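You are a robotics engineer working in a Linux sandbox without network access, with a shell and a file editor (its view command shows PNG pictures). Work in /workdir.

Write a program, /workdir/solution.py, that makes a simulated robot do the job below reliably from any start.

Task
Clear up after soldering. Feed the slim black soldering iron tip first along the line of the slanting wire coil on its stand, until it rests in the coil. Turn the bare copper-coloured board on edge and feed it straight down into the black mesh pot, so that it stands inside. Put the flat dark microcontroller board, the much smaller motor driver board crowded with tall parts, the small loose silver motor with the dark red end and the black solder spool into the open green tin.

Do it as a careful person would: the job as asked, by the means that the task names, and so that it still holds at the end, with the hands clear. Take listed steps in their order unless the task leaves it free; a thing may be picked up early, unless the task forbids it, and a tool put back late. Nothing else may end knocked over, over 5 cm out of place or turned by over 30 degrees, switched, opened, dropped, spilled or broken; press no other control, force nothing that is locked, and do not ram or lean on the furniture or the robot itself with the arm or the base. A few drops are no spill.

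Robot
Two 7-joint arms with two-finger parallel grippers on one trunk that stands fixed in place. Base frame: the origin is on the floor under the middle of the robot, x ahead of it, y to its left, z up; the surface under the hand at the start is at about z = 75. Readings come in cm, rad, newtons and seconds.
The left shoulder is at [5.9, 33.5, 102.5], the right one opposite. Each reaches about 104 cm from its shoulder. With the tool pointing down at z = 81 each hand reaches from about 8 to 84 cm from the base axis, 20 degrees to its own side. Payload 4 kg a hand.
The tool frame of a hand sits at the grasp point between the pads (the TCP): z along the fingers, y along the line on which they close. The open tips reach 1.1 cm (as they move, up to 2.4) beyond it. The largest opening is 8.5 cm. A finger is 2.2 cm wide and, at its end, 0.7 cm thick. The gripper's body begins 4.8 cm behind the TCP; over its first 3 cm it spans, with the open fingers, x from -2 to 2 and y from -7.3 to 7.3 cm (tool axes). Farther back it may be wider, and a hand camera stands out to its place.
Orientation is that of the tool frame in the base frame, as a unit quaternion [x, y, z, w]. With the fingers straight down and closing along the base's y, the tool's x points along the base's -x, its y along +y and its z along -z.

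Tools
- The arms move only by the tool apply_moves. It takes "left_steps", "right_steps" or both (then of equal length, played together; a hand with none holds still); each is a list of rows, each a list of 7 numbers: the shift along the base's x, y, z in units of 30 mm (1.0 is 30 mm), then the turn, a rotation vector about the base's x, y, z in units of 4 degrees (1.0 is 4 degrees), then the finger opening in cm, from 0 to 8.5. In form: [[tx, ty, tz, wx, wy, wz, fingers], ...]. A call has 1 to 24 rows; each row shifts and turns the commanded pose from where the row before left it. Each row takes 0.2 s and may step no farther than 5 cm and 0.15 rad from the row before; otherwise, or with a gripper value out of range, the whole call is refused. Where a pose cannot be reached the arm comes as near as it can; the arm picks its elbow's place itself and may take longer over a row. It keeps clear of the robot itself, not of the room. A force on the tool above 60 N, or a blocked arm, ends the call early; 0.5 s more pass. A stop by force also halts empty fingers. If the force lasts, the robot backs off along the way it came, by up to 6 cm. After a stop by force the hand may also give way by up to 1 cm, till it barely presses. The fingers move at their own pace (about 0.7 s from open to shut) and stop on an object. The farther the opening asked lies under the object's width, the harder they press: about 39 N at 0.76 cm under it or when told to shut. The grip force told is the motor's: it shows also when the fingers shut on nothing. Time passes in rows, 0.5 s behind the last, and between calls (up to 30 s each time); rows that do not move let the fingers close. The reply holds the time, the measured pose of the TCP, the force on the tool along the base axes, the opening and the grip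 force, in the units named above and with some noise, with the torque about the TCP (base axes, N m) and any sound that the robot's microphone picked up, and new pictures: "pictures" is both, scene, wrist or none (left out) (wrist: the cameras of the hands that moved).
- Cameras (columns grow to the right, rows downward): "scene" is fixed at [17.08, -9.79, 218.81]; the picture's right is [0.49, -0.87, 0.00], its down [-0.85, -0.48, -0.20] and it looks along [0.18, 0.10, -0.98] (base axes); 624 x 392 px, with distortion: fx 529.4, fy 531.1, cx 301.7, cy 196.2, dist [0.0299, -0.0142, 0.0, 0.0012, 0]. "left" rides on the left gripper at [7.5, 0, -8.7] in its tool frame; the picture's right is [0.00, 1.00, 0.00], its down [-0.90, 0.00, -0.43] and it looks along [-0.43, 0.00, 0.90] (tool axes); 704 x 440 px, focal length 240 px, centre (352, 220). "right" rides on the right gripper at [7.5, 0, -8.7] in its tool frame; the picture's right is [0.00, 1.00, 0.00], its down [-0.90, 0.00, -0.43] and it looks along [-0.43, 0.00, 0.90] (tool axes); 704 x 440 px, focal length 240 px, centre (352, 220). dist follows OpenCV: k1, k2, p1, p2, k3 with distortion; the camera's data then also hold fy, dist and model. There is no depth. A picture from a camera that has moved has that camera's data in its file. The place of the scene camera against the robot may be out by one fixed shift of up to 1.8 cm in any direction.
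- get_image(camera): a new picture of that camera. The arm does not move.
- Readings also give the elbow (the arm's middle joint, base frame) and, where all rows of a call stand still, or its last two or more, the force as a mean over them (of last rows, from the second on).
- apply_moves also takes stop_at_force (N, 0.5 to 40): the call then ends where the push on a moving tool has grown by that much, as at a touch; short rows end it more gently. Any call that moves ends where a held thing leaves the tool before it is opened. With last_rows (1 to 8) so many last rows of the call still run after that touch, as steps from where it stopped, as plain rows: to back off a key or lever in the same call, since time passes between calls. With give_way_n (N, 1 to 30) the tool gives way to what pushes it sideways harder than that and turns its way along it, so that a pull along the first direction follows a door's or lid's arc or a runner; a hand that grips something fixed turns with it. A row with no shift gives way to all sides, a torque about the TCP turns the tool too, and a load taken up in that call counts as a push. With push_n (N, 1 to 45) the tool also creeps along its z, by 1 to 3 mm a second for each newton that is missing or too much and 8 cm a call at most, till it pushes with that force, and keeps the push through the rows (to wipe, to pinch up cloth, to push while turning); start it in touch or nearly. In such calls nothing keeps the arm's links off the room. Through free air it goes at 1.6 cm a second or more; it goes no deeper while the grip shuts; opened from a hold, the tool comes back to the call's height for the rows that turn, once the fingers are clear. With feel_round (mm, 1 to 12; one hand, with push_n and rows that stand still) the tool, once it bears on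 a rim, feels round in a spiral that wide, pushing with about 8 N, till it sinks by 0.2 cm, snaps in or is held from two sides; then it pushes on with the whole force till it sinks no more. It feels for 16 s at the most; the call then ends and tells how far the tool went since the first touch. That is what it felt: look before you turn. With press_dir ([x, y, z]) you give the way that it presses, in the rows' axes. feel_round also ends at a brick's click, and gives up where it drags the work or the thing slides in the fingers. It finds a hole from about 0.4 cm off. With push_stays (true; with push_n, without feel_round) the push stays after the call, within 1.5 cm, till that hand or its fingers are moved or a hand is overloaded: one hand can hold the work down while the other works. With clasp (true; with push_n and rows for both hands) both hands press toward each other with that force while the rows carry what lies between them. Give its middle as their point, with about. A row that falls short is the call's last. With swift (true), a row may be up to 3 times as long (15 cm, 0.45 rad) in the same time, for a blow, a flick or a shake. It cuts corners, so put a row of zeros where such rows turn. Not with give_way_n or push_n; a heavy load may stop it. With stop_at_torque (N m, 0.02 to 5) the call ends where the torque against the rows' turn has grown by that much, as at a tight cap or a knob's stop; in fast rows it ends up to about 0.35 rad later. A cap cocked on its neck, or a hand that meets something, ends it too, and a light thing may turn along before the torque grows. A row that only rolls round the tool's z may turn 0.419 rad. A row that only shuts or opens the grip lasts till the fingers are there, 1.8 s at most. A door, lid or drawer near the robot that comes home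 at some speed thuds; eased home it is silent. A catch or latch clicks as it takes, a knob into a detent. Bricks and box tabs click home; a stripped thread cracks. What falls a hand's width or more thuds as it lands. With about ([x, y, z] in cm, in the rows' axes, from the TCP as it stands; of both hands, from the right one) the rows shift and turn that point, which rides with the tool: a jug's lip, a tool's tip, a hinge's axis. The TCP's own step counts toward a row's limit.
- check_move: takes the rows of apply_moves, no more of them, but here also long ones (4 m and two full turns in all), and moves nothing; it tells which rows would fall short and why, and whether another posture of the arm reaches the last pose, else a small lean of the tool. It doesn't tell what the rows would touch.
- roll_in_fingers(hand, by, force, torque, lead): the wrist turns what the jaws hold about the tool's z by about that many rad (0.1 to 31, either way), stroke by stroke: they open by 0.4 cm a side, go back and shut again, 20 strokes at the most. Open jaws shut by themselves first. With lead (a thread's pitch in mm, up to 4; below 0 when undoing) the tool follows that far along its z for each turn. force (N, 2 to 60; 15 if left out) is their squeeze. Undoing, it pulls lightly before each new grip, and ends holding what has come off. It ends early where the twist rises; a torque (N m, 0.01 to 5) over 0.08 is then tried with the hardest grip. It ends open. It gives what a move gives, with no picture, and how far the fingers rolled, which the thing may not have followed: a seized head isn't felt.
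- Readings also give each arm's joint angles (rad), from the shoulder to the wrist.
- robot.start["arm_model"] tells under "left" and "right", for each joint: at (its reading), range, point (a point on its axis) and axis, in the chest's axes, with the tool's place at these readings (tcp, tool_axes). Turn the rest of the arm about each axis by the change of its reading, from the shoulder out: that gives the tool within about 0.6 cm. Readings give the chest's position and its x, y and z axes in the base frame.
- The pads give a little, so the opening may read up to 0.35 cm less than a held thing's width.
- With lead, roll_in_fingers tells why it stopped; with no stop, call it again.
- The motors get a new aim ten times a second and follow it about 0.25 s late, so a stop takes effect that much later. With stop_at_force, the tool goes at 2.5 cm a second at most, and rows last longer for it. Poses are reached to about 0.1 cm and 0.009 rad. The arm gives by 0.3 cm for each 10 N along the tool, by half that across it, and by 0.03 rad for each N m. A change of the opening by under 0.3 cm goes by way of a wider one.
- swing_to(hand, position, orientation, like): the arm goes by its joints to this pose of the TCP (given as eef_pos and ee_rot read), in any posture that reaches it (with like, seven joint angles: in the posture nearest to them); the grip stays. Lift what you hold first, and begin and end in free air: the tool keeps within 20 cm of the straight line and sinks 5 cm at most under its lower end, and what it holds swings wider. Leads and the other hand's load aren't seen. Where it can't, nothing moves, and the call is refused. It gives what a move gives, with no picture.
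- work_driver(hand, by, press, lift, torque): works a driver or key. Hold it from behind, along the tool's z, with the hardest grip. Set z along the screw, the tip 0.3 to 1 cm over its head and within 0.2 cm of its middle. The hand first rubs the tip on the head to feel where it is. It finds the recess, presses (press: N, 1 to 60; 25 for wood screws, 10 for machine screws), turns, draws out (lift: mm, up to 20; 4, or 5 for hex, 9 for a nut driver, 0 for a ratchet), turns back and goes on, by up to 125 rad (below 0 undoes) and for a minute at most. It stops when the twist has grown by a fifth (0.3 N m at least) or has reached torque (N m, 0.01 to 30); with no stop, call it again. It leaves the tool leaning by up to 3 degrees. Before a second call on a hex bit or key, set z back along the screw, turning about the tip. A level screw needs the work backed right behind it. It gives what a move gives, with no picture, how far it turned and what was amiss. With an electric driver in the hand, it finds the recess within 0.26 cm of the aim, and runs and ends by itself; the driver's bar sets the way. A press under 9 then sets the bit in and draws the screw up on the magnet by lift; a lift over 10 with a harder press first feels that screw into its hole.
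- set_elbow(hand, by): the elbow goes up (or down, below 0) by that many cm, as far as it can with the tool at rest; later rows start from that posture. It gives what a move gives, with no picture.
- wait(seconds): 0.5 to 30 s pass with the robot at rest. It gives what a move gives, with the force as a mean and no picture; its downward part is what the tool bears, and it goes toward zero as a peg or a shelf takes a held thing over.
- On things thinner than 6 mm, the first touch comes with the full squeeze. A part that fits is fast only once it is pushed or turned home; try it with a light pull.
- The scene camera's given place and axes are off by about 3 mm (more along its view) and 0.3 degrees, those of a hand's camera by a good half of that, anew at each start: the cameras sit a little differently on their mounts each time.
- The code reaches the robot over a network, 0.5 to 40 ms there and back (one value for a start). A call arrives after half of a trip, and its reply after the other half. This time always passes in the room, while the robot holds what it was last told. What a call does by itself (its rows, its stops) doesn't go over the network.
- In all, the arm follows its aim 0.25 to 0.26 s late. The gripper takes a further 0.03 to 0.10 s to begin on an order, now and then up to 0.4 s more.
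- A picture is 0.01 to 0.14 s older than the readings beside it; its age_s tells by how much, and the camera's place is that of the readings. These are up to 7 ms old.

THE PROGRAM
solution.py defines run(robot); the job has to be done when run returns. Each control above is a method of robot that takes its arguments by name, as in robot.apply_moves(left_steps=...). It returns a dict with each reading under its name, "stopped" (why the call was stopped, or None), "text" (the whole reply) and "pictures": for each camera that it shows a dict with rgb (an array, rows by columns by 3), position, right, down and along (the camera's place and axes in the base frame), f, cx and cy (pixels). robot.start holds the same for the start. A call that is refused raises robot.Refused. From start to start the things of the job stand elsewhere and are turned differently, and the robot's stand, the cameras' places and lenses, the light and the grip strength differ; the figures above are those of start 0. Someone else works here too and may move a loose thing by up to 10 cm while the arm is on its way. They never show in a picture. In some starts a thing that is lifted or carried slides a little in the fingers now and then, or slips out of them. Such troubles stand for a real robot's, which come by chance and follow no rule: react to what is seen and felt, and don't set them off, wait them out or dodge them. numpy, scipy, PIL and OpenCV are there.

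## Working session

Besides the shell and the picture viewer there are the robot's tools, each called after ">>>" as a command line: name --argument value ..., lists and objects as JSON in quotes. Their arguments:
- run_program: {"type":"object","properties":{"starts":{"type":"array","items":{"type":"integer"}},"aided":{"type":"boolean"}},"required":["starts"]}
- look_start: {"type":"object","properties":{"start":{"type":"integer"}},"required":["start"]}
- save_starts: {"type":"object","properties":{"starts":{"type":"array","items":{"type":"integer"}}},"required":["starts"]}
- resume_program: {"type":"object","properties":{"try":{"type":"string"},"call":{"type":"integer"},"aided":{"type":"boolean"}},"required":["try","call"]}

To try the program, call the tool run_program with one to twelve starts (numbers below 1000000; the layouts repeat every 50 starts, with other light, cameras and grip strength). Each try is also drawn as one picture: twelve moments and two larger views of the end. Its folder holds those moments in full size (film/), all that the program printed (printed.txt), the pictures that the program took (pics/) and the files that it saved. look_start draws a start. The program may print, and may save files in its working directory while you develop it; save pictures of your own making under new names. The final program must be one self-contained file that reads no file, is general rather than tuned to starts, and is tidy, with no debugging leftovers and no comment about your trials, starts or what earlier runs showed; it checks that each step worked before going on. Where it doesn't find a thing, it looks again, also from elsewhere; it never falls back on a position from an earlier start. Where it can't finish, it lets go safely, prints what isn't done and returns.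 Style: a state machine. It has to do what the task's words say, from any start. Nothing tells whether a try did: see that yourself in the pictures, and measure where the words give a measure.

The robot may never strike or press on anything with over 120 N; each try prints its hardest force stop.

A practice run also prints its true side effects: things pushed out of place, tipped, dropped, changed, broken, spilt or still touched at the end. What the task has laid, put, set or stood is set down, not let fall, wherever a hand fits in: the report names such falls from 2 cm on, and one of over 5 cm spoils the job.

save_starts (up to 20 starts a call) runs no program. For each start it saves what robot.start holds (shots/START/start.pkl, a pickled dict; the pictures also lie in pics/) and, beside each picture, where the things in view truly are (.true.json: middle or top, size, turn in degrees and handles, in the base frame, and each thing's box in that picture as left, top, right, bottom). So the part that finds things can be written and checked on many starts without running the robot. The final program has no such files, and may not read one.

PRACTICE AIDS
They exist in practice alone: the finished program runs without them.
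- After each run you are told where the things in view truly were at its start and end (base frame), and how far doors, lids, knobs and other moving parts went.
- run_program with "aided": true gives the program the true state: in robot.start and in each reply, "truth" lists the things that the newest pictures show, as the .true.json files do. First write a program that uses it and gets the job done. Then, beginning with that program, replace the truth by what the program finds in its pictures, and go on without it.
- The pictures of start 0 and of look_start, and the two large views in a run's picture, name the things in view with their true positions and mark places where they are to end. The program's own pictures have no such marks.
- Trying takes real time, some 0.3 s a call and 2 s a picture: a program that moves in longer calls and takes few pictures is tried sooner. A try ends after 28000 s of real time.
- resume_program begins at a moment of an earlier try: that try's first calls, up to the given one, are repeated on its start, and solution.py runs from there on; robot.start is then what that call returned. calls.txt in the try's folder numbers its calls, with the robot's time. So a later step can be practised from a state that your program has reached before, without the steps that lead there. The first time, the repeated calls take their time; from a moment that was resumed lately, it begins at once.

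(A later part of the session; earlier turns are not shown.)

```bash
cd /workdir && cat src/a_head.py src/b2_shapes.py
```

```text
"""Clears the bench after soldering.

The iron is fed into the coil of its stand, the copper board is stood in the mesh pot, and the
controller, the driver board, the motor and the spool are set into the tin. Everything is found
with the two hand cameras. Lengths are in cm, in the base frame; angles are in degrees unless
a name says otherwise.
"""
import contextlib
import functools
import heapq
import itertools
from dataclasses import dataclass, field, replace

import cv2
import numpy as np
from scipy import ndimage
from scipy.optimize import least_squares, minimize
from scipy.sparse.csgraph import connected_components
from scipy.spatial import cKDTree
from scipy.spatial.distance import cdist
from scipy.spatial.transform import Rotation

BENCH = 75.0                                    # height of the bench top
WORK_AREA = (28.0, -68.0, 92.0, 68.0)           # x0, y0, x1, y1 of all that the hands can reach
UP = np.array([0.0, 0.0, 1.0])


# ---------------------------------------------------------------- geometry

def unit(v):
    v = np.asarray(v, float)
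    return v / np.linalg.norm(v)


def wrap(angle, period=360.0):
    return (angle + period / 2) % period - period / 2


def turn(axis, angle):
    """Rotation matrix for a turn about an axis."""
    return cv2.Rodrigues(unit(axis) * np.radians(angle))[0]


def heading(angle):
    return np.array([np.cos(np.radians(angle)), np.sin(np.radians(angle)), 0.0])


def bearing(v):
    return float(np.degrees(np.arctan2(v[1], v[0])))


def ramp(x, low, high):
    return np.minimum(np.maximum((x - low) / (high - low), 0), 1)


def cheapest_first(options, surcharge):
    """Yields (cost, option) by rising cost, and works out the dear part of a cost only where it matters.

    The options come as (cost, option), by rising cost; those with no finite cost are left out.
    """
    judged = []
    for count, (cost, option) in enumerate(options):
        while judged and judged[0][0] <= cost:
            yield heapq.heappop(judged)[::2]
        if np.isfinite(cost):
            heapq.heappush(judged, (cost + surcharge(option), count, option))
    yield from (entry[::2] for entry in sorted(judged) if np.isfinite(entry[0]))


def by_cost(options):
    return sorted((option for option in options if np.isfinite(option[0])), key=lambda option: option[0])


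@dataclass(frozen=True)
class Pose:
    p: np.ndarray
    R: np.ndarray = field(default_factory=lambda: np.eye(3))

    def __matmul__(self, other):
        return Pose(self.p + self.R @ other.p, self.R @ other.R)

    def inverse(self):
        return Pose(-self.R.T @ self.p, self.R.T)

    def apply(self, points):
        return np.asarray(points, float) @ self.R.T + self.p

    def local(self, points):
        return (np.asarray(points, float) - self.p) @ self.R

    def shifted(self, by):
        return Pose(self.p + by, self.R)

    def back(self, distance):
        """The pose drawn back along its own z."""
        return self.shifted(-distance * self.R[:, 2])

    def gap(self, other):
        """Distance and angle to another pose."""
        angle = np.arccos(min(1.0, max(-1.0, (np.sum(self.R * other.R) - 1) / 2)))
        return float(np.linalg.norm(self.p - other.p)), float(np.degrees(angle))

    def resembles(self, other, within):
        """Whether another pose is this near; five degrees count as a centimetre."""
        distance, angle = self.gap(other)
        return distance + angle / 5 < within

    @property
    def yaw(self):
        return bearing(self.R[:, 0])


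def standing(x, y, yaw, z=BENCH):
    """Pose of a thing that rests on a level surface."""
    return Pose(np.array([x, y, z], float), turn(UP, yaw))


def pointing_down(azimuth, pitch=0.0, roll=0.0):
    """Tool axes with the camera side toward `azimuth`; a positive pitch tips the fingers that way."""
    level = np.column_stack([heading(azimuth), heading(azimuth - 90), -UP])
    return level @ turn([0, 1, 0], pitch) @ turn([1, 0, 0], roll)


# ---------------------------------------------------------------- shapes and grasps

CAMERA = Pose(np.array([7.5, 0.0, -8.7]), turn([0, 1, 0], -25.5) @ turn(UP, 90))     # in its tool frame
TIN_FLOOR = POT_FLOOR = BENCH + 0.4
POT_RIM, POT_RADIUS = BENCH + 9.8, 3.72
SHOULDER = np.array([3.5, 0.0, 0.6])            # where the iron's handle ends, in its frame


def tip_reach(opening):
    """How far the finger tips stand out beyond the TCP."""
    return np.sqrt(5.75 ** 2 - (opening / 2 - 0.55) ** 2) - 3.3


@functools.lru_cache(maxsize=256)
def gripper_boxes(opening):
    """Boxes (x0, y0, z0, x1, y1, z1) round the hand, in the tool frame and mirrored in y."""
    pad, tip = opening / 2, tip_reach(opening)
    levels = np.linspace(tip - 4.8, -6.5, 4)
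    widths = np.linspace(pad + 3.1, 6.3 + 0.12 * opening, 4)
    return np.array([
        (-1.1, pad, tip - 0.7, 1.1, pad + 0.7, tip),
        (-1.1, pad, tip - 3.0, 1.1, pad + 1.3, tip - 0.7),
        (-1.1, pad, tip - 3.7, 1.1, pad + 1.9, tip - 3.0),
        (-1.8, pad, tip - 4.2, 1.8, pad + 2.3, tip - 3.7),
        (-1.9, pad, tip - 4.8, 1.9, pad + 2.7, tip - 4.2),
        *((-2.0, pad * (1 - k / 3), levels[k], 2.0, widths[k], levels[k - 1]) for k in range(1, 4)),
        (-2.0, 0.0, -9.0, 2.0, widths[-1], -6.5),
        (-3.8, 0.0, -14.0, 3.8, 3.8, -7.8),
        (3.8, 0.0, -11.4, 9.8, 1.9, -8.2),
        (-5.6, 0.0, -11.6, -3.8, 1.8, -8.2),
        (3.5, 0.0, -16.5, 8.0, 4.5, -14.0),
        (-4.7, 0.0, -37.0, 4.7, 4.7, -14.0)])


def corners(box):
    return np.array(list(itertools.product(*np.reshape(box, (2, 3)).T)))


def bounds(model):
    x, y, z = model.size
    return np.array([-x / 2, -y / 2, 0, x / 2, y / 2, z])


def box_distance(points, boxes):
    """Distance of each point from the nearest of the boxes."""
    squares = 0
    for axis, values in enumerate(np.ascontiguousarray(points.T)):
        squares = squares + np.maximum(np.maximum(boxes[:, [axis]] - values, values - boxes[:, [axis + 3]]), 0) ** 2
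    return np.sqrt(squares.min(axis=0))


def edge_points(boxes, spacing):
    """Points on the edges of some of the hand's boxes, on both sides."""
    points = np.vstack([segment(a, b, spacing) for box in boxes
                        for a, b in itertools.combinations(corners(box), 2) if np.sum(a != b) == 1])
    return np.vstack([points, points * (1, -1, 1)])


def finger_points(opening):
    """Points on the fingers and the front of the gripper, in the tool frame."""
    return edge_points(gripper_boxes(opening)[:9], 0.4)


def surface(model):
    """Points on a thing's walls and top, in its own frame."""
    x, y, z = np.array(model.size) * (0.5, 0.5, 1)
    if model.name == 'stand':
        across = np.array([np.cross([0, 1, 0], COIL_AXIS), [0, 1, 0]])
        coil = [COIL_SEAT + s * COIL_AXIS + circle(0.85, 0.6) @ across for s in np.linspace(-0.5, COIL_LENGTH, 10)]
        plate = np.vstack([segment((*a, 0.3), (*b, 0.3), 0.5) for a, b in outline(x, y)])
        return np.vstack([plate, *coil])
    if model.name == 'propeller':
        hub = [np.column_stack([circle(1.6, 0.5), np.full(20, h)]) for h in np.arange(15.5, z)]
        return np.vstack([*hub, *(segment((-x, side * y / 2, 22.3), (x, side * y / 2, 22.3), 0.5) for side in (1, -1))])
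    loops = []
    scales = {'tin': (1, 0.965), 'pot': (1,)}.get(model.name, (1, 0.6, 0.2))
    for scale in scales:
        loop = circle(x, 0.5) if model.round else np.vstack([segment(a, b, 0.45) for a, b in outline(x, y)])
        heights = np.arange(z, 0, -0.9) if scale > 0.9 else [z]
        loops += [np.column_stack([loop * scale, np.full(len(loop), h)]) for h in heights]
    return np.vstack(loops)


@dataclass(frozen=True)
class Grasp:
    tool: Pose                                  # in the thing's frame
    width: float
    opening: float
    cost: float
    slack: float = 0.5                          # by how much the width may turn out otherwise
    press: float = 0.0                          # how far the hand goes on once the fingers touch the bench


def grasps(azimuths, width, point, lowest, pitches, rolls=(0,), spare=(1.8, 0.9), cost=0.0, slack=0.5):
    """Grasps round a point of a thing that leave the fingers `lowest` above the surface."""
    for azimuth, pitch, roll, extra in itertools.product(azimuths, pitches, rolls, spare):
        R = pointing_down(azimuth, pitch, roll)
        depth = (point[2] - lowest - 1.1 * abs(R[2, 0]) - (width / 2 + extra / 2 + 0.3) * abs(R[2, 1])) / -R[2, 2]
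        tool = Pose(np.array(point) + R[:, 2] * (depth - tip_reach(width)), R)
        lean = abs(pitch - pitches[0]) + max(-pitch - 12, 0) + 1.5 * abs(roll)
        yield Grasp(tool, width, min(width + extra, 8.5), cost + lean / 25 + 0.6 * (spare[0] - extra), slack)


def edge_grasps(azimuths, width, cost=0.0):
    """Grasps of the thin board: the hand leans and bears on the bench, so that a corner of each pad bites its edge."""
    for azimuth, pitch in itertools.product(azimuths, (-20, 20)):
        R = pointing_down(azimuth, pitch)
        corner = np.array([-1.1 * np.sign(pitch), 0, tip_reach(width + 0.7)])
        yield Grasp(Pose(-R @ corner, R), width, width + 0.7, cost, press=0.2)


@functools.cache
def grasps_of(model):
    leans, all_round = (0, 12, -12, 24, -24, 34, -34), range(0, 360, 15)
    if model.tumbled and model.round:
        width, spare, slack = {'driver': (3.2, 3.0, 1.5), 'motor': (2.4, 1.8, 0.5), 'spool': (4.4, 2.4, 1.0)}[model.name]
        return [*grasps(all_round, width, (0, 0, 1.2), 0.25, leans, spare=(spare, spare - 0.9), slack=slack)]
    return [*itertools.chain(*{
        'iron': [grasps((0,), 1.2, (-0.9, 0, 0.6), 0.08, (10, 0, 18), spare=(1.6, 0.8))],
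        'board': [edge_grasps((90, 270), 5.0), edge_grasps((0, 180), 6.6, cost=1.5)],
        'controller': [grasps((90, 270), 5.6, (0, 0.3, 0.7), 0.12, leans),
                       grasps((0, 180), 6.9, (0, 0, 0.7), 0.12, leans, spare=(1.4, 0.9), cost=2.0)],
        # From the side it is taken off its middle, where a pad would be caught between two of its stiff wires.
        'driver': [grasps((90, 270), 4.3, (0, 0, 1.3), 0.25, leans),
                   *(grasps((0, 180), 2.3, (x, 0, 1.3), 0.25, leans, (0, 10, -10), cost=0.4) for x in (0.75, -0.75))],
        'motor': [grasps((90, 270), 2.4, (0, 0, 1.2), 0.2, leans, (0, 10, -10, 20, -20))],
        'spool': [grasps(all_round, 4.4, (0, 0, 1.2), 0.25, leans)]}[model.name])]


@dataclass(frozen=True)
class Load:
    """A thing in a hand."""
    model: Model
    pose: Pose                                  # in the tool frame
    width: float


class Obstacles:
    """Points that the hand has to keep away from, each with a margin of its own."""

    def __init__(self, things, clutter, *more):
        points = [match.pose.apply(SURFACES[match.model]) for match in things]
        self.points = np.vstack([*points, *more, clutter])
        self.margins = np.zeros(len(self.points))
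        self.margins[len(self.points) - len(clutter):] = np.where(clutter[:, 2] > BENCH + 12, 2.0, 0.0)

    def room(self, tool, opening, load=None):
        """Free room round the hand and what it holds, up to 3 cm."""
        q = tool.local(self.points)
        near = (abs(q[:, 0] - 1) < 14) & (abs(q[:, 1]) < 11) & (abs(q[:, 2] + 15) < 27)
        q, margins = q[near], self.margins[near]
        distance = box_distance(np.column_stack([q[:, 0], abs(q[:, 1]), q[:, 2]]), gripper_boxes(round(opening, 1)))
        if load:
            distance = np.minimum(distance, solid_distance(load.model, load.pose.local(q)))
        return float(np.min(distance - margins, initial=3.0))

    def gaps(self, frame, grid, levels):
        """For each level and each cell of a grid in this frame, the distance to all that comes up so far."""
        q = frame.local(self.points)
        cells = np.round((q[:, 1::-1] - grid.origin[::-1]) * grid.per_cm).astype(int)
        inside = np.all((cells >= 0) & (cells < grid.shape), axis=1) & (q[:, 2] < levels[-1] + 4)
        tops = np.full(grid.shape, -9.0, np.float32)
        np.maximum.at(tops, tuple(cells[inside].T), q[inside, 2])
        tops = cv2.morphologyEx(tops, cv2.MORPH_CLOSE, np.ones((int(1.5 * grid.per_cm) | 1,) * 2, np.uint8))
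        return np.array([cv2.distanceTransform(np.uint8(tops < z), cv2.DIST_L2, 5) for z in levels]) / grid.per_cm


def solid_distance(model, points):
    """Distance from a thing of points given in its frame."""
    if model.round:
        points = np.column_stack([np.hypot(*points[:, :2].T), np.zeros(len(points)), points[:, 2]])
    return box_distance(points, bounds(model)[None])


def lowest_point(tool, opening, load=None):
    boxes = gripper_boxes(round(opening, 1))
    up = tool.R[2] * (1, -np.sign(tool.R[2, 1]), 1)
    low = tool.p[2] + np.minimum(boxes[:, :3] * up, boxes[:, 3:] * up).sum(axis=1).min()
    return min(low, (tool @ load.pose).apply(corners(bounds(load.model)))[:, 2].min()) if load else low


SURFACES = {model: surface(model) for model in MODELS}
```

```bash
cd /workdir && cat src/d_arm.py src/z_dev.py
```

```text
# ---------------------------------------------------------------- the hands

USUAL_POSTURE = [0.0, 0.3, 0.0, 1.3, 0.0, 1.5, 0.0]         # joint angles in rad: elbow up, camera ahead
SHUT = 0.08                                     # fingers that stand closer than this hold nothing


class Trouble(Exception):
    """A step went wrong and has to be taken up again."""


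class NoWay(Trouble):
    """A hand can't get to where it is needed."""


class Dropped(Trouble):
    def __init__(self, match):
        super().__init__(f'the {match.model.name} left the fingers')
        self.match = match


def swing_and_azimuth(R):
    """Splits tool axes into the lean from straight down (a rotation vector) and the turn about the vertical."""
    size = np.hypot(R[0, 2], R[1, 2])
    swing = np.array([R[1, 2], -R[0, 2], 0.0]) * np.arctan2(size, -R[2, 2]) / max(size, 1e-9)
    return swing, bearing(cv2.Rodrigues(-swing)[0] @ R[:, 0])


def perch(y):
    """A pose high over the bench, where an arm has room to change its posture."""
    return Pose(np.array([47.0, np.clip(y, -34, 34), 114.0]), pointing_down(0))


class Hand:
    """One arm with its gripper and camera."""

    def __init__(self, robot, side, readings):
        self.robot, self.side, self.readings = robot, side, readings
        self.sign = 1 if side == 'left' else -1
        self.shoulder = np.array([5.9, 33.5 * self.sign, 102.5])
        self.home = Pose(np.array([40.0, 42.0 * self.sign, 106.0]), pointing_down(0))
        self.aim = 8.5                          # the opening last asked for
        self.load = None
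        self.mount = Pose(np.zeros(3))
        self.bench_colour = np.full(3, 40.0)

    @property
    def pose(self):
        return Pose(np.array(self.readings[f'{self.side}_eef_pos'], float),
                    Rotation.from_quat(self.readings[f'{self.side}_ee_rot']).as_matrix())

    @property
    def width(self):
        return float(np.clip(self.readings[f'{self.side}_grip_width'], 0, 8.5))

    @property
    def winding(self):
        """How far the shoulder has turned round or the wrist has flipped over; from 1 on it hampers the arm."""
        q = self.readings[f'{self.side}_joint angles']
        return max(abs(q[0]), abs(q[4]) if q[5] < -0.3 else 0) / 1.9

    def body(self):
        """Points on the hand and on what it holds."""
        points = [edge_points(gripper_boxes(round(self.width, 1)), 1.2)]
        if self.load:
            points.append(self.load.pose.apply(SURFACES[self.load.model]))
        return self.pose.apply(np.vstack(points))

    def outward(self, pose):
        """From the shoulder to the wrist."""
        return pose.back(31).p - self.shoulder

    def azimuth(self, pose):
        """The camera side's azimuth, counted so that it never passes the wrist's stop."""
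        arm = bearing(self.outward(pose))
        return arm + wrap(swing_and_azimuth(pose.R)[1] - arm)

    def strain(self, pose):
        """How near a pose lies to the arm's limits; infinite beyond them."""
        arm = self.outward(pose)
        span = np.linalg.norm(arm)
        twist = abs(self.azimuth(pose) - bearing(arm))
        if not 25 < span < 71.5 or twist > 150:
            return np.inf
        dip = np.degrees(np.arccos((span ** 2 + 31.4 ** 2 - 42.1 ** 2) / (2 * span * 31.4)))
        forearm = turn([-arm[1], arm[0], 0], dip) @ arm / span
        bend = np.degrees(np.arccos(np.clip(forearm @ pose.R[:, 2], -1, 1)))
        if bend > 110:
            return np.inf
        return float(ramp(span, 65, 71.5) + ramp(twist, 90, 150) + ramp(bend, 95, 110) + ramp(bend, 20, 0))

    def between(self, a, b, step, angle, eased=False):
        """Poses from a to b, no farther apart than this step and angle."""
        swings = [swing_and_azimuth(pose.R)[0] for pose in (a, b)]
        first, last = self.azimuth(a), self.azimuth(b)
        total = np.degrees(np.linalg.norm(swings[1] - swings[0])) + abs(last - first)
        count = max(np.linalg.norm(b.p - a.p) / step, total / angle, 1e-3)
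        shares = np.linspace(0, 1, int(np.ceil(count * (1.5 if eased else 1))) + 1)[1:]
        if eased:
            shares = shares ** 2 * (3 - 2 * shares)
        return [Pose(a.p + (b.p - a.p) * t, cv2.Rodrigues(swings[0] * (1 - t) + swings[1] * t)[0]
                     @ pointing_down(first + (last - first) * t)) for t in shares]

    def rows(self, poses):
        chain = [self.pose, *poses]
        return [[*map(float, (b.p - a.p) / 3), *map(float, np.degrees(Rotation.from_matrix(b.R @ a.R.T).as_rotvec()) / 4),
                 float(self.aim)] for a, b in zip(chain, chain[1:])]

    def can_follow(self, waypoints):
        """Asks the robot whether the arm gets through these poses."""
        try:
            reply = self.robot.check_move(**{f'{self.side}_steps': self.rows(self.path(waypoints, 40, 50)[:24])})
        except self.robot.Refused:
            return False
        return not reply.get(f'{self.side} hand would fall short')

    def send(self, rows, **options):
        """One call of the robot; tells why it was stopped, if it was."""
        self.readings.update(self.robot.apply_moves(**{f'{self.side}_steps': rows}, **options))
        return self.readings['stopped'] or ''

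    def play(self, rows, guard=None):
        """Plays rows; tells whether the guard force ended them."""
        for first in range(0, len(rows), 24):
            stopped = self.send(rows[first:first + 24], **({'stop_at_force': guard} if guard else {}))
            emptied = 'held thing left' in stopped
            if self.load and (emptied or self.width < max(self.load.width - 0.55, SHUT)):
                raise self.fate_of_load()
            if emptied:
                break
            if stopped and guard:
                return True
            if stopped:
                raise Trouble(f'the {self.side} arm was stopped')
        return False

    def fate_of_load(self):
        """Shuts the fingers to feel whether a load that has slipped is still between them."""
        load, self.aim = self.load, 0.0
        self.send(self.rows([self.pose] * 3))
        if self.width < SHUT:
            self.load = None
            return Dropped(Match(load.model, self.pose @ load.pose, 0.0))
        self.load = replace(load, width=self.width)
        return Trouble(f'the {load.model.name} has turned in the fingers')

    def path(self, waypoints, step, angle, eased=False):
        chain = [self.pose, *waypoints]
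        return [pose for a, b in zip(chain, chain[1:]) for pose in self.between(a, b, step, angle, eased)]

    def move(self, *waypoints):
        """Goes through free air."""
        step, angle = (3.0, 7.0) if self.load else (4.5, 8.0)
        self.play(self.rows(self.path(waypoints, step, angle, eased=True)))
        distance, angle = self.pose.gap(waypoints[-1])
        if distance > 1.2 or angle > 5:
            raise Trouble(f'the {self.side} arm fell short')

    def swing(self, goal):
        """Goes by the joints into the arm's usual posture, if the robot finds a way there."""
        with contextlib.suppress(self.robot.Refused):
            self.readings.update(self.robot.swing_to(hand=self.side, position=goal.p.tolist(), like=USUAL_POSTURE,
                                                     orientation=Rotation.from_matrix(goal.R).as_quat().tolist()))

    def untwist(self, height):
        """Goes to this height while the last joint turns to the middle of its range."""
        here, twist = self.pose, np.degrees(self.readings[f'{self.side}_joint angles'][6]) * self.sign
        self.play(self.rows([Pose(here.p + (height - here.p[2]) * t * UP, here.R @ turn(UP, -twist * t))
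                             for t in np.linspace(0, 1, 25)[1:]]))

    def settle(self, goal, tolerance=0.08):
        """Takes out the small error that a move leaves."""
        for _ in range(3):
            distance, angle = self.pose.gap(goal)
            if distance > tolerance or angle > 5 * tolerance:
                self.play(self.rows([*self.between(self.pose, goal, 1.0, 3.0), goal]))

    def glide(self, *waypoints, step=1.2):
        """Goes gently, close by other things."""
        self.play(self.rows(self.path(waypoints, step, 4.0, eased=True)))

    def creep(self, *waypoints, step, guard):
        """Goes slowly and stops at a touch; tells whether it did."""
        return self.play(self.rows([*self.path(waypoints, step, 2.0), waypoints[-1]]), guard)

    def fingers(self, opening):
        self.aim = float(np.clip(opening, 0, 8.5))
        self.play(self.rows([self.pose] * 3))

    def let_go(self, spare):
        self.load = None
        self.fingers(self.width + spare)

    def look(self):
        picture = self.robot.get_image(camera=self.side)['pictures'][self.side]
        return View(picture, self.mount, self.bench_colour, self.width, self.load)



# ---- development tracing
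import pickle, time, traceback, functools
TR={'tin':'battery tin','board':'copper perfboard','pot':'pen pot','stand':'iron stand','iron':'cordless soldering iron','controller':'microcontroller board','driver':'motor driver board','motor':'small brushed motor','spool':'solder spool'}
RESUME=None; LIMIT=650
def pm(m): return m and (MODELS.index(m.model),m.pose.p,m.pose.R)
def snapshot(j):
    return dict(things={k:pm(m) for k,m in j.world.things.items()},clutter=j.world.clutter,spots=j.world.free_spots,front=j.world.front,done=set(j.done),litter=j.world.litter,fallen=set(j.world.fallen),roll=j.roll,lost=pm(j.lost),step=j.step,subject=j.subject,hand=j.hand.side,
      hands={h.side:dict(mount=(h.mount.p,h.mount.R),colour=h.bench_colour,aim=h.aim,load=h.load and (*pm(h.load),h.load.width)) for h in j.hands})
def restore(j,s):
    j.world.things={k:Match(MODELS[v[0]],Pose(v[1],v[2]),1.0) for k,v in s['things'].items()}; j.world.clutter=s['clutter'].astype(float); j.world.free_spots=s['spots']; j.world.front=s.get('front',s['things']['stand'][1][0]-21.2 if 'stand' in s['things'] else 28)
    j.world.litter=s.get('litter',j.world.litter); j.world.fallen=s.get('fallen',set()); j.roll=s.get('roll',0); l=s.get('lost'); j.lost=l and Match(MODELS[l[0]],Pose(l[1],l[2]),0); j.done=s['done']; j.step=s['step']; j.subject=s['subject']; j.hand=getattr(j,s['hand'])
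    for h in j.hands:
        d=s['hands'][h.side]; h.mount=Pose(*d['mount']); h.bench_colour=d['colour']; h.aim=d['aim']; l=d['load']; h.load=l and Load(MODELS[l[0]],Pose(l[1],l[2]),l[3])
class Spy:
    def __init__(s,robot):
        s.r=robot; s.start=robot.start; s.Refused=robot.Refused; s.log=[]; s.snaps={}; s.held={}; s.q={}; s.qs=[]; s.n=RESUME[0] if RESUME else 0; s.files=0; s.truth={}; s.last=robot.start; s.state=''; s.job=None; s.note(robot.start); s.t0=time.process_time()
    def note(s,rep):
        for x in rep.get('truth') or []:
            k=x['name']+('_top' if 'top' in x else ''); o=s.truth.get(k)
            if o and k in TR.values() and 'centre' in x and np.linalg.norm(np.subtract(o['centre'],x['centre']))>0.25 and x['centre'][2]<82 and not any(h.load and TR[h.load.model.name]==k for h in s.job.hands): print('   TRUTH',k,o['centre'],'->',x['centre'],x['yaw'],x.get('tilt'))
            s.truth[k]=x
        if 'clock' in rep: s.last=rep
        if s.n>LIMIT+(RESUME[0] if RESUME else 0): raise RuntimeError('call limit')
        for h in ('left','right'):
            q=rep.get(h+'_joint angles')
            if q is not None: s.qs.append((s.n,h,q,rep[h+'_eef_pos'],rep[h+'_ee_rot']))
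            if q is not None and (q[5]<-0.3)!=s.q.get(h+'w',False): s.q[h+'w']=q[5]<-0.3; print(f'   [{s.n}] WRIST',h,np.round(q,1))
            if q is not None and abs(q[0])>1.7 and abs(abs(q[0])-s.q.get(h,0))>0.35: s.q[h]=abs(q[0]); print(f'   [{s.n}] Q',h,np.round(q,1),rep[h+'_eef_pos'])
        for h in s.job.hands if s.job and 'left_eef_pos' in rep else ():
            t=h.load and [x for x in rep.get('truth') or [] if x['name']==TR[h.load.model.name] and 'centre' in x]
            if not h.load: s.held.pop(h.side,None)
            if t:
                tool=Pose(np.array(rep[h.side+'_eef_pos']),Rotation.from_quat(rep[h.side+'_ee_rot']).as_matrix()); P=tool@h.load.pose; t=t[0]
                d=(t['centre']-P.apply([0,0,h.load.model.size[2]/2]))@tool.R
                a=t.get('tilt',0)-np.degrees(np.arccos(min(1,abs(P.R[2,0 if h.load.model.name=='iron' else 2])))); a=a if t.get('tilt',0)<=90 else 0
                o=s.held.get(h.side)
                if o is None or np.linalg.norm(o[0]-d)>0.22 or abs(o[1]-a)>3: print(f'   [{s.n}] HELD {h.load.model.name} off',d.round(2),round(a,1),'w',rep[h.side+'_grip_width'],'z',round(P.p[2],1)); s.held[h.side]=d,a
        return rep
    def apply_moves(s,**k):
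        s.n+=1; rep=s.note(s.r.apply_moves(**k)); h='left' if 'left_steps' in k else 'right'
        if rep['stopped']: print(f"   [{s.n}] {rep['clock']} {h} {rep['stopped'][:60]} p{rep[h+'_eef_pos']} F{rep[h+'_contact_force']} w{rep[h+'_grip_width']}")
        for w in ('thud','click','crack','sound','heard'):
            if w in rep['text']: i=rep['text'].index(w); print('   SOUND',rep['text'][max(0,i-30):i+60].replace('\n',' ')); break
        return rep
    def swing_to(s,**k):
        s.n+=1; rep=s.note(s.r.swing_to(**k)); print(f'   [{s.n}] SWING',rep['text'][:100],rep[k['hand']+'_joint angles']); return rep
    def check_move(s,**k):
        s.n+=1; rep=s.r.check_move(**k)
        if 'short' in rep['text']: print(f'   [{s.n}] check',rep['text'][:170])
        return rep
    def get_image(s,camera):
        s.n+=1; rep=s.note(s.r.get_image(camera=camera)); pic=dict(rep['pictures'][camera]); pic['png']=cv2.imencode('.png',pic.pop('rgb'))[1]
        h=s.job.left if camera=='left' else s.job.right
        s.log.append(dict(tag=s.state,n=s.n,cam=camera,pic=pic,truth=dict(s.truth),width=h.width,tool=(h.pose.p,h.pose.R),mount=(h.mount.p,h.mount.R),colour=h.bench_colour,subject=s.job.subject,
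            load=h.load and (MODELS.index(h.load.model),h.load.pose.p,h.load.pose.R,h.load.width),things={k:(MODELS.index(m.model),m.pose.p,m.pose.R) for k,m in s.job.world.things.items()}))
        if len(s.log)>=25: s.flush()
        return rep
    def flush(s):
        pickle.dump(s.log,open(f'log{s.files:02d}.pkl','wb')); s.files+=1; s.log=[]
def trace(spy):
    def state(n):
        f=getattr(Job,n)
        def g(self):
            spy.snaps[spy.n]=(n,snapshot(self)); spy.state=n; print(f'[{spy.n}] {n} {self.step}/{self.subject} t={spy.last["clock"]} cpu={time.process_time()-spy.t0:.0f}'); return f(self)
        setattr(Job,n,g)
    for n in 'survey move_aside take_iron aim_iron feed_iron leave_iron take_board hand_over feed_board check_board take_part place_part check_part recover find_lost review finish'.split(): state(n)
    def show(m):
        if m is None: return 'None'
        t=spy.truth.get(TR[m.model.name]); e=''
        if t and spy.start.get('truth'): e=f" err {(m.pose.p[:2]-t['centre'][:2]).round(2)} {wrap(m.pose.yaw-t['yaw']-90*(m.model.name=='iron'),m.model.period or 1):.1f}"
        return f'{m.model.name}#{MODELS.index(m.model)} {m.score:.2f} seen {m.seen:.2f} {m.pose.p.round(2)} {m.pose.yaw:.0f}{e}'
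    def after(cls,n,say):
        f=getattr(cls,n)
        def g(*a,**k):
            r=f(*a,**k); say(r,*a); return r
        setattr(cls,n,g)
    after(World,'spot',lambda r,w,name,views,around,radius: print(f'   [{spy.n}] spot r{radius} v{len(views)}',show(r)))
    def mapped(r,w,*a):
        for m in w.things.values(): print('   survey',show(m))
        pickle.dump((w.clutter,w.free_spots),open('clutter.pkl','wb')); print('   clutter',len(w.clutter),'spots',len(w.free_spots))
    after(World,'map_clutter',mapped)
    after(Job,'calibrate',lambda r,j,h,p: print('   mount',h.side,h.mount.p.round(2),np.degrees(Rotation.from_matrix(h.mount.R).as_rotvec()).round(2)))
    after(Sight,'shift',lambda r,s,m,p: print(f'   [{spy.n}] shift',{3:'coil',4:'handle'}[len(m)],r[0][:2].round(2),round(r[1],2)))
    after(Job,'board_lean',lambda r,j: print(f'   [{spy.n}] lean',r))
    after(World,'covered',lambda r,*a: print(f'   [{spy.n}] covered',r))
    after(Job,'in_place',lambda r,j,n,v: print(f'   [{spy.n}] in_place',n,r))
    after(Hand,'fingers',lambda r,h,o: print(f"   [{spy.n}] fingers {h.side} {o:.2f} w{h.width} g{spy.last[h.side+'_grip_force']} F{spy.last[h.side+'_contact_force']} p{h.pose.p} z{h.pose.R[:,2].round(2)} az{h.azimuth(h.pose):.0f}"))
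import builtins
def run(robot):
    global print
    print=functools.partial(builtins.print,file=open('log.txt','w'),flush=True)
    spy=Spy(robot); trace(spy); job=spy.job=Job(spy)
    try:
        if RESUME:
            restore(job,pickle.loads(RESUME[2])); job.run(getattr(job,RESUME[1]))
        else: job.run()
    except Exception: builtins.print(traceback.format_exc()[-600:]); print(traceback.format_exc())
    spy.flush(); pickle.dump(spy.snaps,open("snaps.pkl","wb")); pickle.dump(spy.qs,open("qs.pkl","wb"))
    for k in TR.values():
        t=spy.truth.get(k)
        if t and k in (TR['iron'],TR['board']): print('END',k,t['centre'],t['yaw'],t.get('tilt'))
    builtins.print('setbacks',{k:v for k,v in job.setbacks.items() if v},'done',len(job.done),'cpu',round(time.process_time()))
```

```bash
cd /workdir && cat src/c_vision.py
```

```text
# ---------------------------------------------------------------- pictures

LAST_ROW = 336                                  # below this row a picture shows little but the gripper


class View:
    """A hand camera's picture, in log colours relative to the bench, with the camera's pose."""

    def __init__(self, picture, mount, bench_colour, opening, load=None):
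        u, _, v = np.linalg.svd(np.column_stack([picture[k] for k in ('right', 'down', 'along')]))
        self.nominal = Pose(np.array(picture['position'], float), u @ v)
        self.tool = self.nominal @ CAMERA.inverse()
        self.K = np.array([[picture['f'], 0, picture['cx'] - 0.5], [0, picture['f'], picture['cy'] - 0.5], [0, 0, 1]])
        self.rgb = picture['rgb'][:LAST_ROW + 2].copy()
        self.correct(mount, bench_colour)
        self.past_fingers = np.zeros(self.rgb.shape[:2], np.uint8)
        self.past_fingers[2:LAST_ROW, 2:-2] = 1
        for box, side in itertools.product(gripper_boxes(opening)[:6], (1, -1)):
            self.hide(self.past_fingers, self.tool.apply(corners(box) * (1, side, 1)), 5)
        self.free = self.past_fingers.copy()    # pixels that neither the hand nor its load hides
        if load:
            self.hide(self.free, (self.tool @ load.pose).apply(corners(bounds(load.model))), 10)

    def correct(self, mount, bench_colour):
        self.pose = self.nominal @ mount
        self.logs = np.log((np.arange(256)[:, None, None] / bench_colour + 0.15) / 1.15).astype(np.float32)

    @property
    def image(self):
        return cv2.LUT(self.rgb, self.logs)

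    def hide(self, mask, points, margin):
        hull = cv2.convexHull(np.clip(self.project(points), -3000, 3000).astype(np.int32))
        cv2.fillConvexPoly(mask, hull, 0)
        cv2.polylines(mask, [hull], True, 0, 2 * margin)

    def project(self, points):
        q = self.pose.local(points) @ self.K.T
        return q[..., :2] / np.maximum(q[..., 2:], 1e-3)

    def rays(self, pixels, pose=None):
        return np.column_stack([pixels, np.ones(len(pixels))]) @ np.linalg.inv(self.K).T @ (pose or self.pose).R.T

    def hit(self, pixels, z, pose=None):
        """Where the rays through these pixels meet a level plane."""
        pose = pose or self.pose
        rays = self.rays(pixels, pose)
        return pose.p + rays * ((z - pose.p[2]) / rays[:, 2:])

    def homography(self, z):
        """Maps (x, y, 1) on a level plane to pixels."""
        return self.K @ self.pose.R.T @ np.column_stack([[1, 0, 0], [0, 1, 0], z * UP - self.pose.p])

    def footprint(self, z):
        """Bounds of what the camera sees steeply enough of a level plane."""
        rays = self.rays(np.mgrid[0:705:16, 0:LAST_ROW + 1:12].reshape(2, -1).T)
        rays = rays[rays[:, 2] < -0.55 * np.linalg.norm(rays, axis=1)]
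        spots = self.pose.p[:2] + rays[:, :2] * (z - self.pose.p[2]) / rays[:, 2:]
        return (*(spots.min(axis=0) - 2), *(spots.max(axis=0) + 2)) if len(spots) else (0, 0, 0, 0)

    def flatten(self, z, grid):
        """The picture laid on a level plane, and how far each cell of it is to be trusted."""
        to_pixels = self.homography(z) @ grid.matrix
        flags = cv2.WARP_INVERSE_MAP | cv2.INTER_LINEAR
        image = cv2.warpPerspective(self.image, to_pixels, grid.shape[::-1], flags=flags, borderMode=cv2.BORDER_REPLICATE)
        free = cv2.warpPerspective(self.free, to_pixels, grid.shape[::-1], flags=flags)
        dx, dy, dz = grid.xs[None, :] - self.pose.p[0], grid.ys[:, None] - self.pose.p[1], z - self.pose.p[2]
        ahead = dx * self.pose.R[0, 2] + dy * self.pose.R[1, 2] + dz * self.pose.R[2, 2] > 0
        steep = -dz / np.sqrt(dx ** 2 + dy ** 2 + dz ** 2)
        return image, (free * ahead * ramp(steep, 0.62, 0.95)).astype(np.float32)


class Grid:
    """Cells on a level plane; columns run along x, rows along y."""

    def __init__(self, x0, y0, x1, y1, per_cm):
        self.origin, self.per_cm = np.array([x0, y0], float), per_cm
        self.xs = x0 + np.arange(round((x1 - x0) * per_cm)) / per_cm
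        self.ys = y0 + np.arange(round((y1 - y0) * per_cm)) / per_cm
        self.shape = len(self.ys), len(self.xs)
        self.matrix = np.array([[1 / per_cm, 0, x0], [0, 1 / per_cm, y0], [0, 0, 1]])

    def crop(self, bounds):
        """The part of the grid within these bounds, and its cells."""
        (i0, i1), (j0, j1) = np.searchsorted(self.xs, bounds[::2]), np.searchsorted(self.ys, bounds[1::2])
        corners = self.origin + np.array([[i0, j0], [i1, j1]]) / self.per_cm
        return Grid(*corners.ravel(), self.per_cm), np.s_[j0:j1, i0:i1]

    def sample(self, image, points):
        cells = ((np.asarray(points)[:, :2] - self.origin) * self.per_cm).T[::-1]
        return ndimage.map_coordinates(image, cells, order=1, mode='nearest')


def bench_colour(views):
    """The usual colour of the bench in pictures that look down on it."""
    pixels = np.mgrid[8:700:8, 8:230:8].reshape(2, -1).T
    samples = []
    for view in views:
        x, y = view.hit(pixels, BENCH).T[:2]
        u, v = pixels[(x > 48) & (x < 72) & (abs(y) < 45)].T
        samples.append(view.rgb[v, u])
    return np.maximum(np.median(np.vstack(samples), axis=0), 5)


CUES = ('edge', 'edge45', 'busy', 'green', 'copper', 'blue', 'red', 'brass', 'white', 'dark', 'coloured')


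def cue_maps(image, trust, per_cm):
    """How much each cell of a flattened picture looks like each of the things' materials."""
    def top_hat(x, width):
        side = int(width * per_cm) | 1
        return cv2.morphologyEx(x, cv2.MORPH_TOPHAT, np.ones((side, side), np.uint8))

    light = cv2.transform(image, np.full((1, 3), 1 / 3))
    soft = cv2.GaussianBlur(image, (0, 0), 0.06 * per_cm)
    a, b = soft[..., 0] - soft[..., 1], soft[..., 2] - soft[..., 1]
    smooth = cv2.GaussianBlur(light, (0, 0), 0.05 * per_cm + 0.2)
    gx, gy = (cv2.Scharr(smooth, cv2.CV_32F, *d) for d in ((1, 0), (0, 1)))
    energy = gx * gx + gy * gy
    quiet = max(np.median(energy[trust > 0][::3]), 1e-6)
    edge = energy + 8 * quiet
    chroma = cv2.magnitude(a, b)
    return {
        'edge': (gx * gx - gy * gy) / edge,
        'edge45': 2 * gx * gy / edge,
        'busy': ramp(np.sqrt(energy) * per_cm / 32, 0.4, 1.6),
        'green': ramp(-a, 0.06, 0.14) * ramp(-b, 0.12, 0.25),
        'copper': ramp(a, 0.08, 0.18) * ramp(-b, 0.2, 0.32) * ramp(light, 0.45, 0.8),
        'blue': ramp(b - a, 0.06, 0.18) * ramp(b, -0.1, -0.02),
        'red': ramp(a, 0.08, 0.3) * ramp(a + b, 0.0, 0.15),
        'brass': ramp(top_hat(a - b, 2.4), 0.12, 0.45) * ramp(a - b, 0.1, 0.35),
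        'white': ramp(top_hat(light, 3.4), 0.3, 0.8) * ramp(light, 0.2, 0.6) * ramp(chroma, 0.3, 0.18),
        'dark': ramp(light, 0.75, 0.3),
        'coloured': ramp(chroma, 0.15, 0.3)}


@dataclass(frozen=True)
class Match:
    model: Model
    pose: Pose
    score: float
    seen: float = 1.0                           # the share of the thing that was in view

    @property
    def odds(self):
        return self.score / self.model.sure

    @property
    def sure(self):
        return self.odds >= 1


def combine(marks, values):
    """Weighted geometric mean over the expected marks, lowered by those that should be absent."""
    norm = sum(m.weight for m in marks if not m.absent)
    logs = [m.weight * np.log(np.clip(1 - v if m.absent else v + 0.02, 0.02, 1)) for m, v in zip(marks, values)]
    return np.exp(sum(logs) / norm)


def climb(score, start, step):
    """The nearest peak of a function of a few variables."""
    simplex = np.vstack([start, start + step * np.eye(len(start))])
    best = minimize(lambda v: -score(v), start, method='Nelder-Mead',
                    options=dict(initial_simplex=simplex, xatol=0.004, fatol=1e-4))
    return best.x, -best.fun


class Evidence:
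    """Cues from several views, fused on level planes, and the search for things in them."""

    def __init__(self, views, area, per_cm):
        self.views, self.grid, self.planes = views, Grid(*area, per_cm), {}

    def plane(self, z):
        """The cue maps at one height; the last few are kept."""
        z = round(z, 2)
        self.planes[z] = self.planes.pop(z, None) or self.fuse(z)
        if len(self.planes) > 6:
            del self.planes[next(iter(self.planes))]
        return self.planes[z]

    def fuse(self, z):
        total = np.full(self.grid.shape, 0.03, np.float32)
        sums = {cue: np.zeros_like(total) for cue in CUES}
        for view in self.views:
            part, cells = self.grid.crop(view.footprint(z))
            if min(part.shape) < 8:
                continue
            image, trust = view.flatten(z, part)
            if not trust.any():
                continue
            total[cells] += trust
            for cue, value in cue_maps(image, trust, self.grid.per_cm).items():
                sums[cue][cells] += value * trust
        return {cue: value / total for cue, value in sums.items()} | {'seen': 1 - 0.03 / total}

    @staticmethod
    def terms(mark, yaw):
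        """A mark turned by yaw: its points and, for each cue map, the points' weights."""
        c, s = heading(yaw)[:2]
        points = mark.points @ [[c, s], [-s, c]]
        share = np.full(len(points), 1 / len(points))
        if mark.normals is None:
            return points, {mark.cue: share}
        double = 2 * (mark.normals + np.radians(yaw))
        return points, {'edge': share * np.cos(double), 'edge45': share * np.sin(double)}

    def values(self, model, x, y, yaw, floor):
        """For each mark: its cue's mean where it is in view, and how much of it is."""
        values, shares = [], []
        for mark in model.marks:
            points, weights = self.terms(mark, yaw)
            plane, points = self.plane(floor + mark.z), points + (x, y)
            shares.append(self.grid.sample(plane['seen'], points).mean())
            values.append(sum(self.grid.sample(plane[c], points) @ w for c, w in weights.items()) / max(shares[-1], 0.2))
        return values, shares

    def polish(self, model, x, y, yaw, floor, thorough=False, stiffness=0.01):
        """The best match near this pose; a thorough search also tries the poses round it and the thing turned about."""
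        lever = np.radians(model.radius)
        start = np.array([x, y, yaw * lever])

        def score(v):
            values = self.values(model, v[0], v[1], v[2] / lever, floor)[0]
            return combine(model.marks, values) * (1 - stiffness * np.sum((v - start)[:2] ** 2))

        starts = [start]
        for about in np.arange(0, model.period, 180) if thorough else ():
            nearby = start + (0, 0, about * lever) + 0.35 * (np.array(list(np.ndindex(3, 3, 3))) - 1)
            starts += sorted(nearby, key=score)[-2:]
        (x, y, turned), top = max((climb(score, v, 0.15) for v in starts), key=lambda peak: peak[1])
        seen = np.mean(self.values(model, x, y, turned / lever, floor)[1])
        return Match(model, standing(x, y, turned / lever, floor), float(top), float(seen))

    def search(self, model, floor=BENCH, count=1, allowed=None):
        """The best matches of a model, the best first."""
        skip = max(1, round(self.grid.per_cm / 4))
        per_cm = self.grid.per_cm / skip
        xs, ys = np.meshgrid(self.grid.xs[::skip], self.grid.ys[::skip])
        pad = int(model.radius * per_cm) + 2
        coarse = {(cue, mark.z): np.pad(cv2.GaussianBlur(image, (0, 0), 0.4 * skip)[::skip, ::skip], pad)
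                  for mark in model.marks for cue, image in self.plane(floor + mark.z).items() if cue.startswith(mark.cue)}
        steps = max(1, int(np.radians(model.period) * model.radius / 0.6))
        best = best_yaw = 0
        for yaw in np.arange(steps) * model.period / steps:
            values = []
            for mark in model.marks:
                points, weights = self.terms(mark, yaw)
                chosen = np.unique(np.linspace(0, len(points) - 1, 31 if steps > 1 else 97).astype(int))
                cells = np.round(points[chosen] * per_cm).astype(int) + pad
                value = np.zeros(xs.shape, np.float32)
                for cue, weight in weights.items():
                    for (i, j), w in zip(cells, weight[chosen] * len(points) / len(chosen)):
                        cv2.scaleAdd(coarse[cue, mark.z][j:j + xs.shape[0], i:i + xs.shape[1]], w, value, value)
                values.append(value)
            score = combine(model.marks, values)
            best_yaw, best = np.where(score > best, yaw, best_yaw), np.maximum(score, best)
        if allowed is not None:
            best = best * allowed(xs, ys)
        matches = []
        for _ in range(count + 1):
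            peak = np.unravel_index(best.argmax(), best.shape)
            if best[peak] > 0:
                matches.append(self.polish(model, xs[peak], ys[peak], best_yaw[peak], floor))
            best = best * (np.hypot(xs - xs[peak], ys - ys[peak]) > max(2.5, 0.7 * model.radius))
        return sorted(matches, key=lambda m: -m.score * min(1, m.seen / 0.8))[:count]


def refined(match, views, per_cm, **options):
    """A match fitted anew to these views."""
    (x, y, z), half = match.pose.p, match.model.radius + 3
    evidence = Evidence(views, (x - half, y - half, x + half, y + half), per_cm)
    return evidence.polish(match.model, x, y, match.pose.yaw, z, **options)


class Sight:
    """Cues in one picture, for a thing that doesn't lie level."""

    def __init__(self, view, point):
        self.view = view
        per_cm = view.K[0, 0] / view.pose.local(point)[2]
        self.cues = cue_maps(view.image, view.past_fingers, per_cm) | {'seen': np.float32(view.past_fingers)}

    def values(self, marks, pose):
        values = []
        for mark in marks:
            points = np.column_stack([mark.points, np.full(len(mark.points), mark.z)])
            pixels = self.view.project(pose.apply(points))

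            def at(cue):
                return ndimage.map_coordinates(self.cues[cue], pixels.T[::-1], order=1)

            value = at(mark.cue)
            if mark.normals is not None:
                along = np.column_stack([-np.sin(mark.normals), np.cos(mark.normals), 0 * mark.normals])
                du, dv = (self.view.project(pose.apply(points + 0.05 * along)) - pixels).T
                double = 2 * np.arctan2(du, -dv)
                value = value * np.cos(double) + at('edge45') * np.sin(double)
            seen = at('seen')
            values.append(value @ seen / max(seen.sum(), 0.2 * len(seen)))
        return values

    def score(self, marks, pose):
        return float(combine(marks, self.values(marks, pose)))

    def facing(self, pose):
        """The pose of the iron or its coil, rolled about its line until the marks face the camera."""
        middle = pose.apply(SHOULDER * UP)
        y = unit(np.cross(self.view.pose.p - middle, pose.R[:, 0]))
        R = np.column_stack([pose.R[:, 0], y, np.cross(pose.R[:, 0], y)])
        return Pose(middle - R @ (SHOULDER * UP), R)

    def shift(self, marks, pose):
        """The level shift from this pose at which the marks show best, and how well they do."""
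        def score(v):
            return self.score(marks, pose.shifted([*v, 0])) * ramp(np.hypot(*v), 1.8, 1.2)

        best, top = climb(score, np.array(max(itertools.product(np.linspace(-0.8, 0.8, 9), repeat=2), key=score)), 0.1)
        return np.array([*best, 0]), top


def stereo_points(views, top=104.0):
    """Points on whatever rises from the bench, where neighbouring views agree on its height."""
    shrink = np.array([[0.5, 0, -0.25], [0, 0.5, -0.25], [0, 0, 1]])
    small = [cv2.resize(v.image.mean(axis=2)[:236], None, fx=0.5, fy=0.5, interpolation=cv2.INTER_AREA) for v in views]
    size = small[0].shape[::-1]

    def local(x):
        return cv2.blur(x, (5, 5))

    points = []
    for view, image in zip(views, small):
        near = np.argsort([np.linalg.norm(v.pose.p - view.pose.p) for v in views])[1:6]
        eye = view.pose.p[2]
        heights = eye - 1 / np.linspace(1 / (eye - BENCH + 3), 1 / (eye - top), 150)
        mean = local(image)
        spread = np.sqrt(np.maximum(local(image * image) - mean * mean, 0))
        volume = np.empty((len(heights), *image.shape), np.float32)
        for layer, z in zip(volume, heights):
            likeness = []
            for k in near:
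                to_other = shrink @ views[k].homography(z) @ np.linalg.inv(shrink @ view.homography(z))
                other = cv2.warpPerspective(small[k], to_other, size, flags=cv2.WARP_INVERSE_MAP | cv2.INTER_LINEAR, borderValue=9)
                other_mean = local(other)
                power = spread * spread + local(other * other) - other_mean * other_mean
                match = 2 * (local(image * other) - mean * other_mean) / (power + 0.002)
                likeness.append(match - np.minimum(abs(mean - other_mean) * 1.5, 2))
            first = second = np.full(image.shape, -1, np.float32)
            for x in likeness:
                first, second = np.maximum(first, x), np.maximum(second, np.minimum(first, x))
            layer[:] = (first + second) / 2
        level, best = volume.argmax(axis=0), volume.max(axis=0)
        rival = functools.reduce(np.maximum, (np.where(abs(k - level) > 4, layer, -1) for k, layer in enumerate(volume)))
        rows, cols = np.nonzero((spread > 0.05) & (best > 0.7) & (best - rival > 0.12) & (heights[level] > BENCH + 1.7))
        points.append(view.hit(np.column_stack([cols, rows]) * 2 + 0.5, heights[level[rows, cols]][:, None]))
    trees = [cKDTree(p) for p in points]
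    cloud = np.vstack(points)
    witnesses = sum(np.isfinite(tree.query(cloud, distance_upper_bound=0.7)[0]) for tree in trees)
    return np.unique(np.round(cloud[witnesses >= 2] / 0.7), axis=0) * 0.7


def calibrate(views, centre):
    """How a camera sits on its mount, from the bench's grain seen by it from several sides."""
    per_cm, half, slack = 14, 20, 11
    grid = Grid(centre[0] - 22, centre[1] - 22, centre[0] + 22, centre[1] + 22, per_cm)
    flats = []
    for view in views:
        image, trust = view.flatten(BENCH, grid)
        light = image.mean(axis=2)
        inside = cv2.erode((trust > 0.3).astype(np.uint8), np.ones((2 * (half + slack) + 1,) * 2, np.uint8), borderValue=0)
        flats.append((cv2.GaussianBlur(light, (0, 0), 1.4) - cv2.GaussianBlur(light, (0, 0), 7), inside))
    pairs = []
    for i, j in itertools.combinations(range(len(views)), 2):
        found = []
        for row, col in np.argwhere((flats[i][1] & flats[j][1])[::half, ::half]) * half:
            wide = half + slack
            piece = flats[i][0][row - half:row + half + 1, col - half:col + half + 1]
            fit = cv2.matchTemplate(flats[j][0][row - wide:row + wide + 1, col - wide:col + wide + 1], piece, cv2.TM_CCOEFF_NORMED)
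            _, top, _, (u, v) = cv2.minMaxLoc(fit)
            if piece.std() < 0.06 and top > 0.7 and 0 < min(u, v) and max(u, v) < 2 * slack:
                du, dv = ((a - b) / (2 * (a + b - 2 * top)) for a, b in (fit[v, [u - 1, u + 1]], fit[[v - 1, v + 1], u]))
                here = np.array([grid.xs[col], grid.ys[row], BENCH])
                there = here + np.array([u + du - slack, v + dv - slack, 0]) / per_cm
                found.append((views[i].project(here), views[j].project(there)))
        if found:
            pairs.append((views[i], views[j], np.array(found)))

    def mount(d):
        return Pose(d[:3], Rotation.from_rotvec(d[3:]).as_matrix())

    def misfit(d):
        parts = [d[:3] / 0.17, d[3:] / 0.003]
        for a, b, pixels in pairs:
            gaps = (a.hit(pixels[:, 0], BENCH, a.nominal @ mount(d)) - b.hit(pixels[:, 1], BENCH, b.nominal @ mount(d)))[:, :2] / 0.03
            parts.append((gaps / (1 + gaps ** 2) ** 0.25).ravel() * np.sqrt(6 / (len(pixels) + 5)))
        return np.concatenate(parts)

    fit = least_squares(misfit, np.zeros(6), x_scale=[1, 1, 1, 0.02, 0.02, 0.02])
    return mount(fit.x), sum(len(px) for _, _, px in pairs)
```

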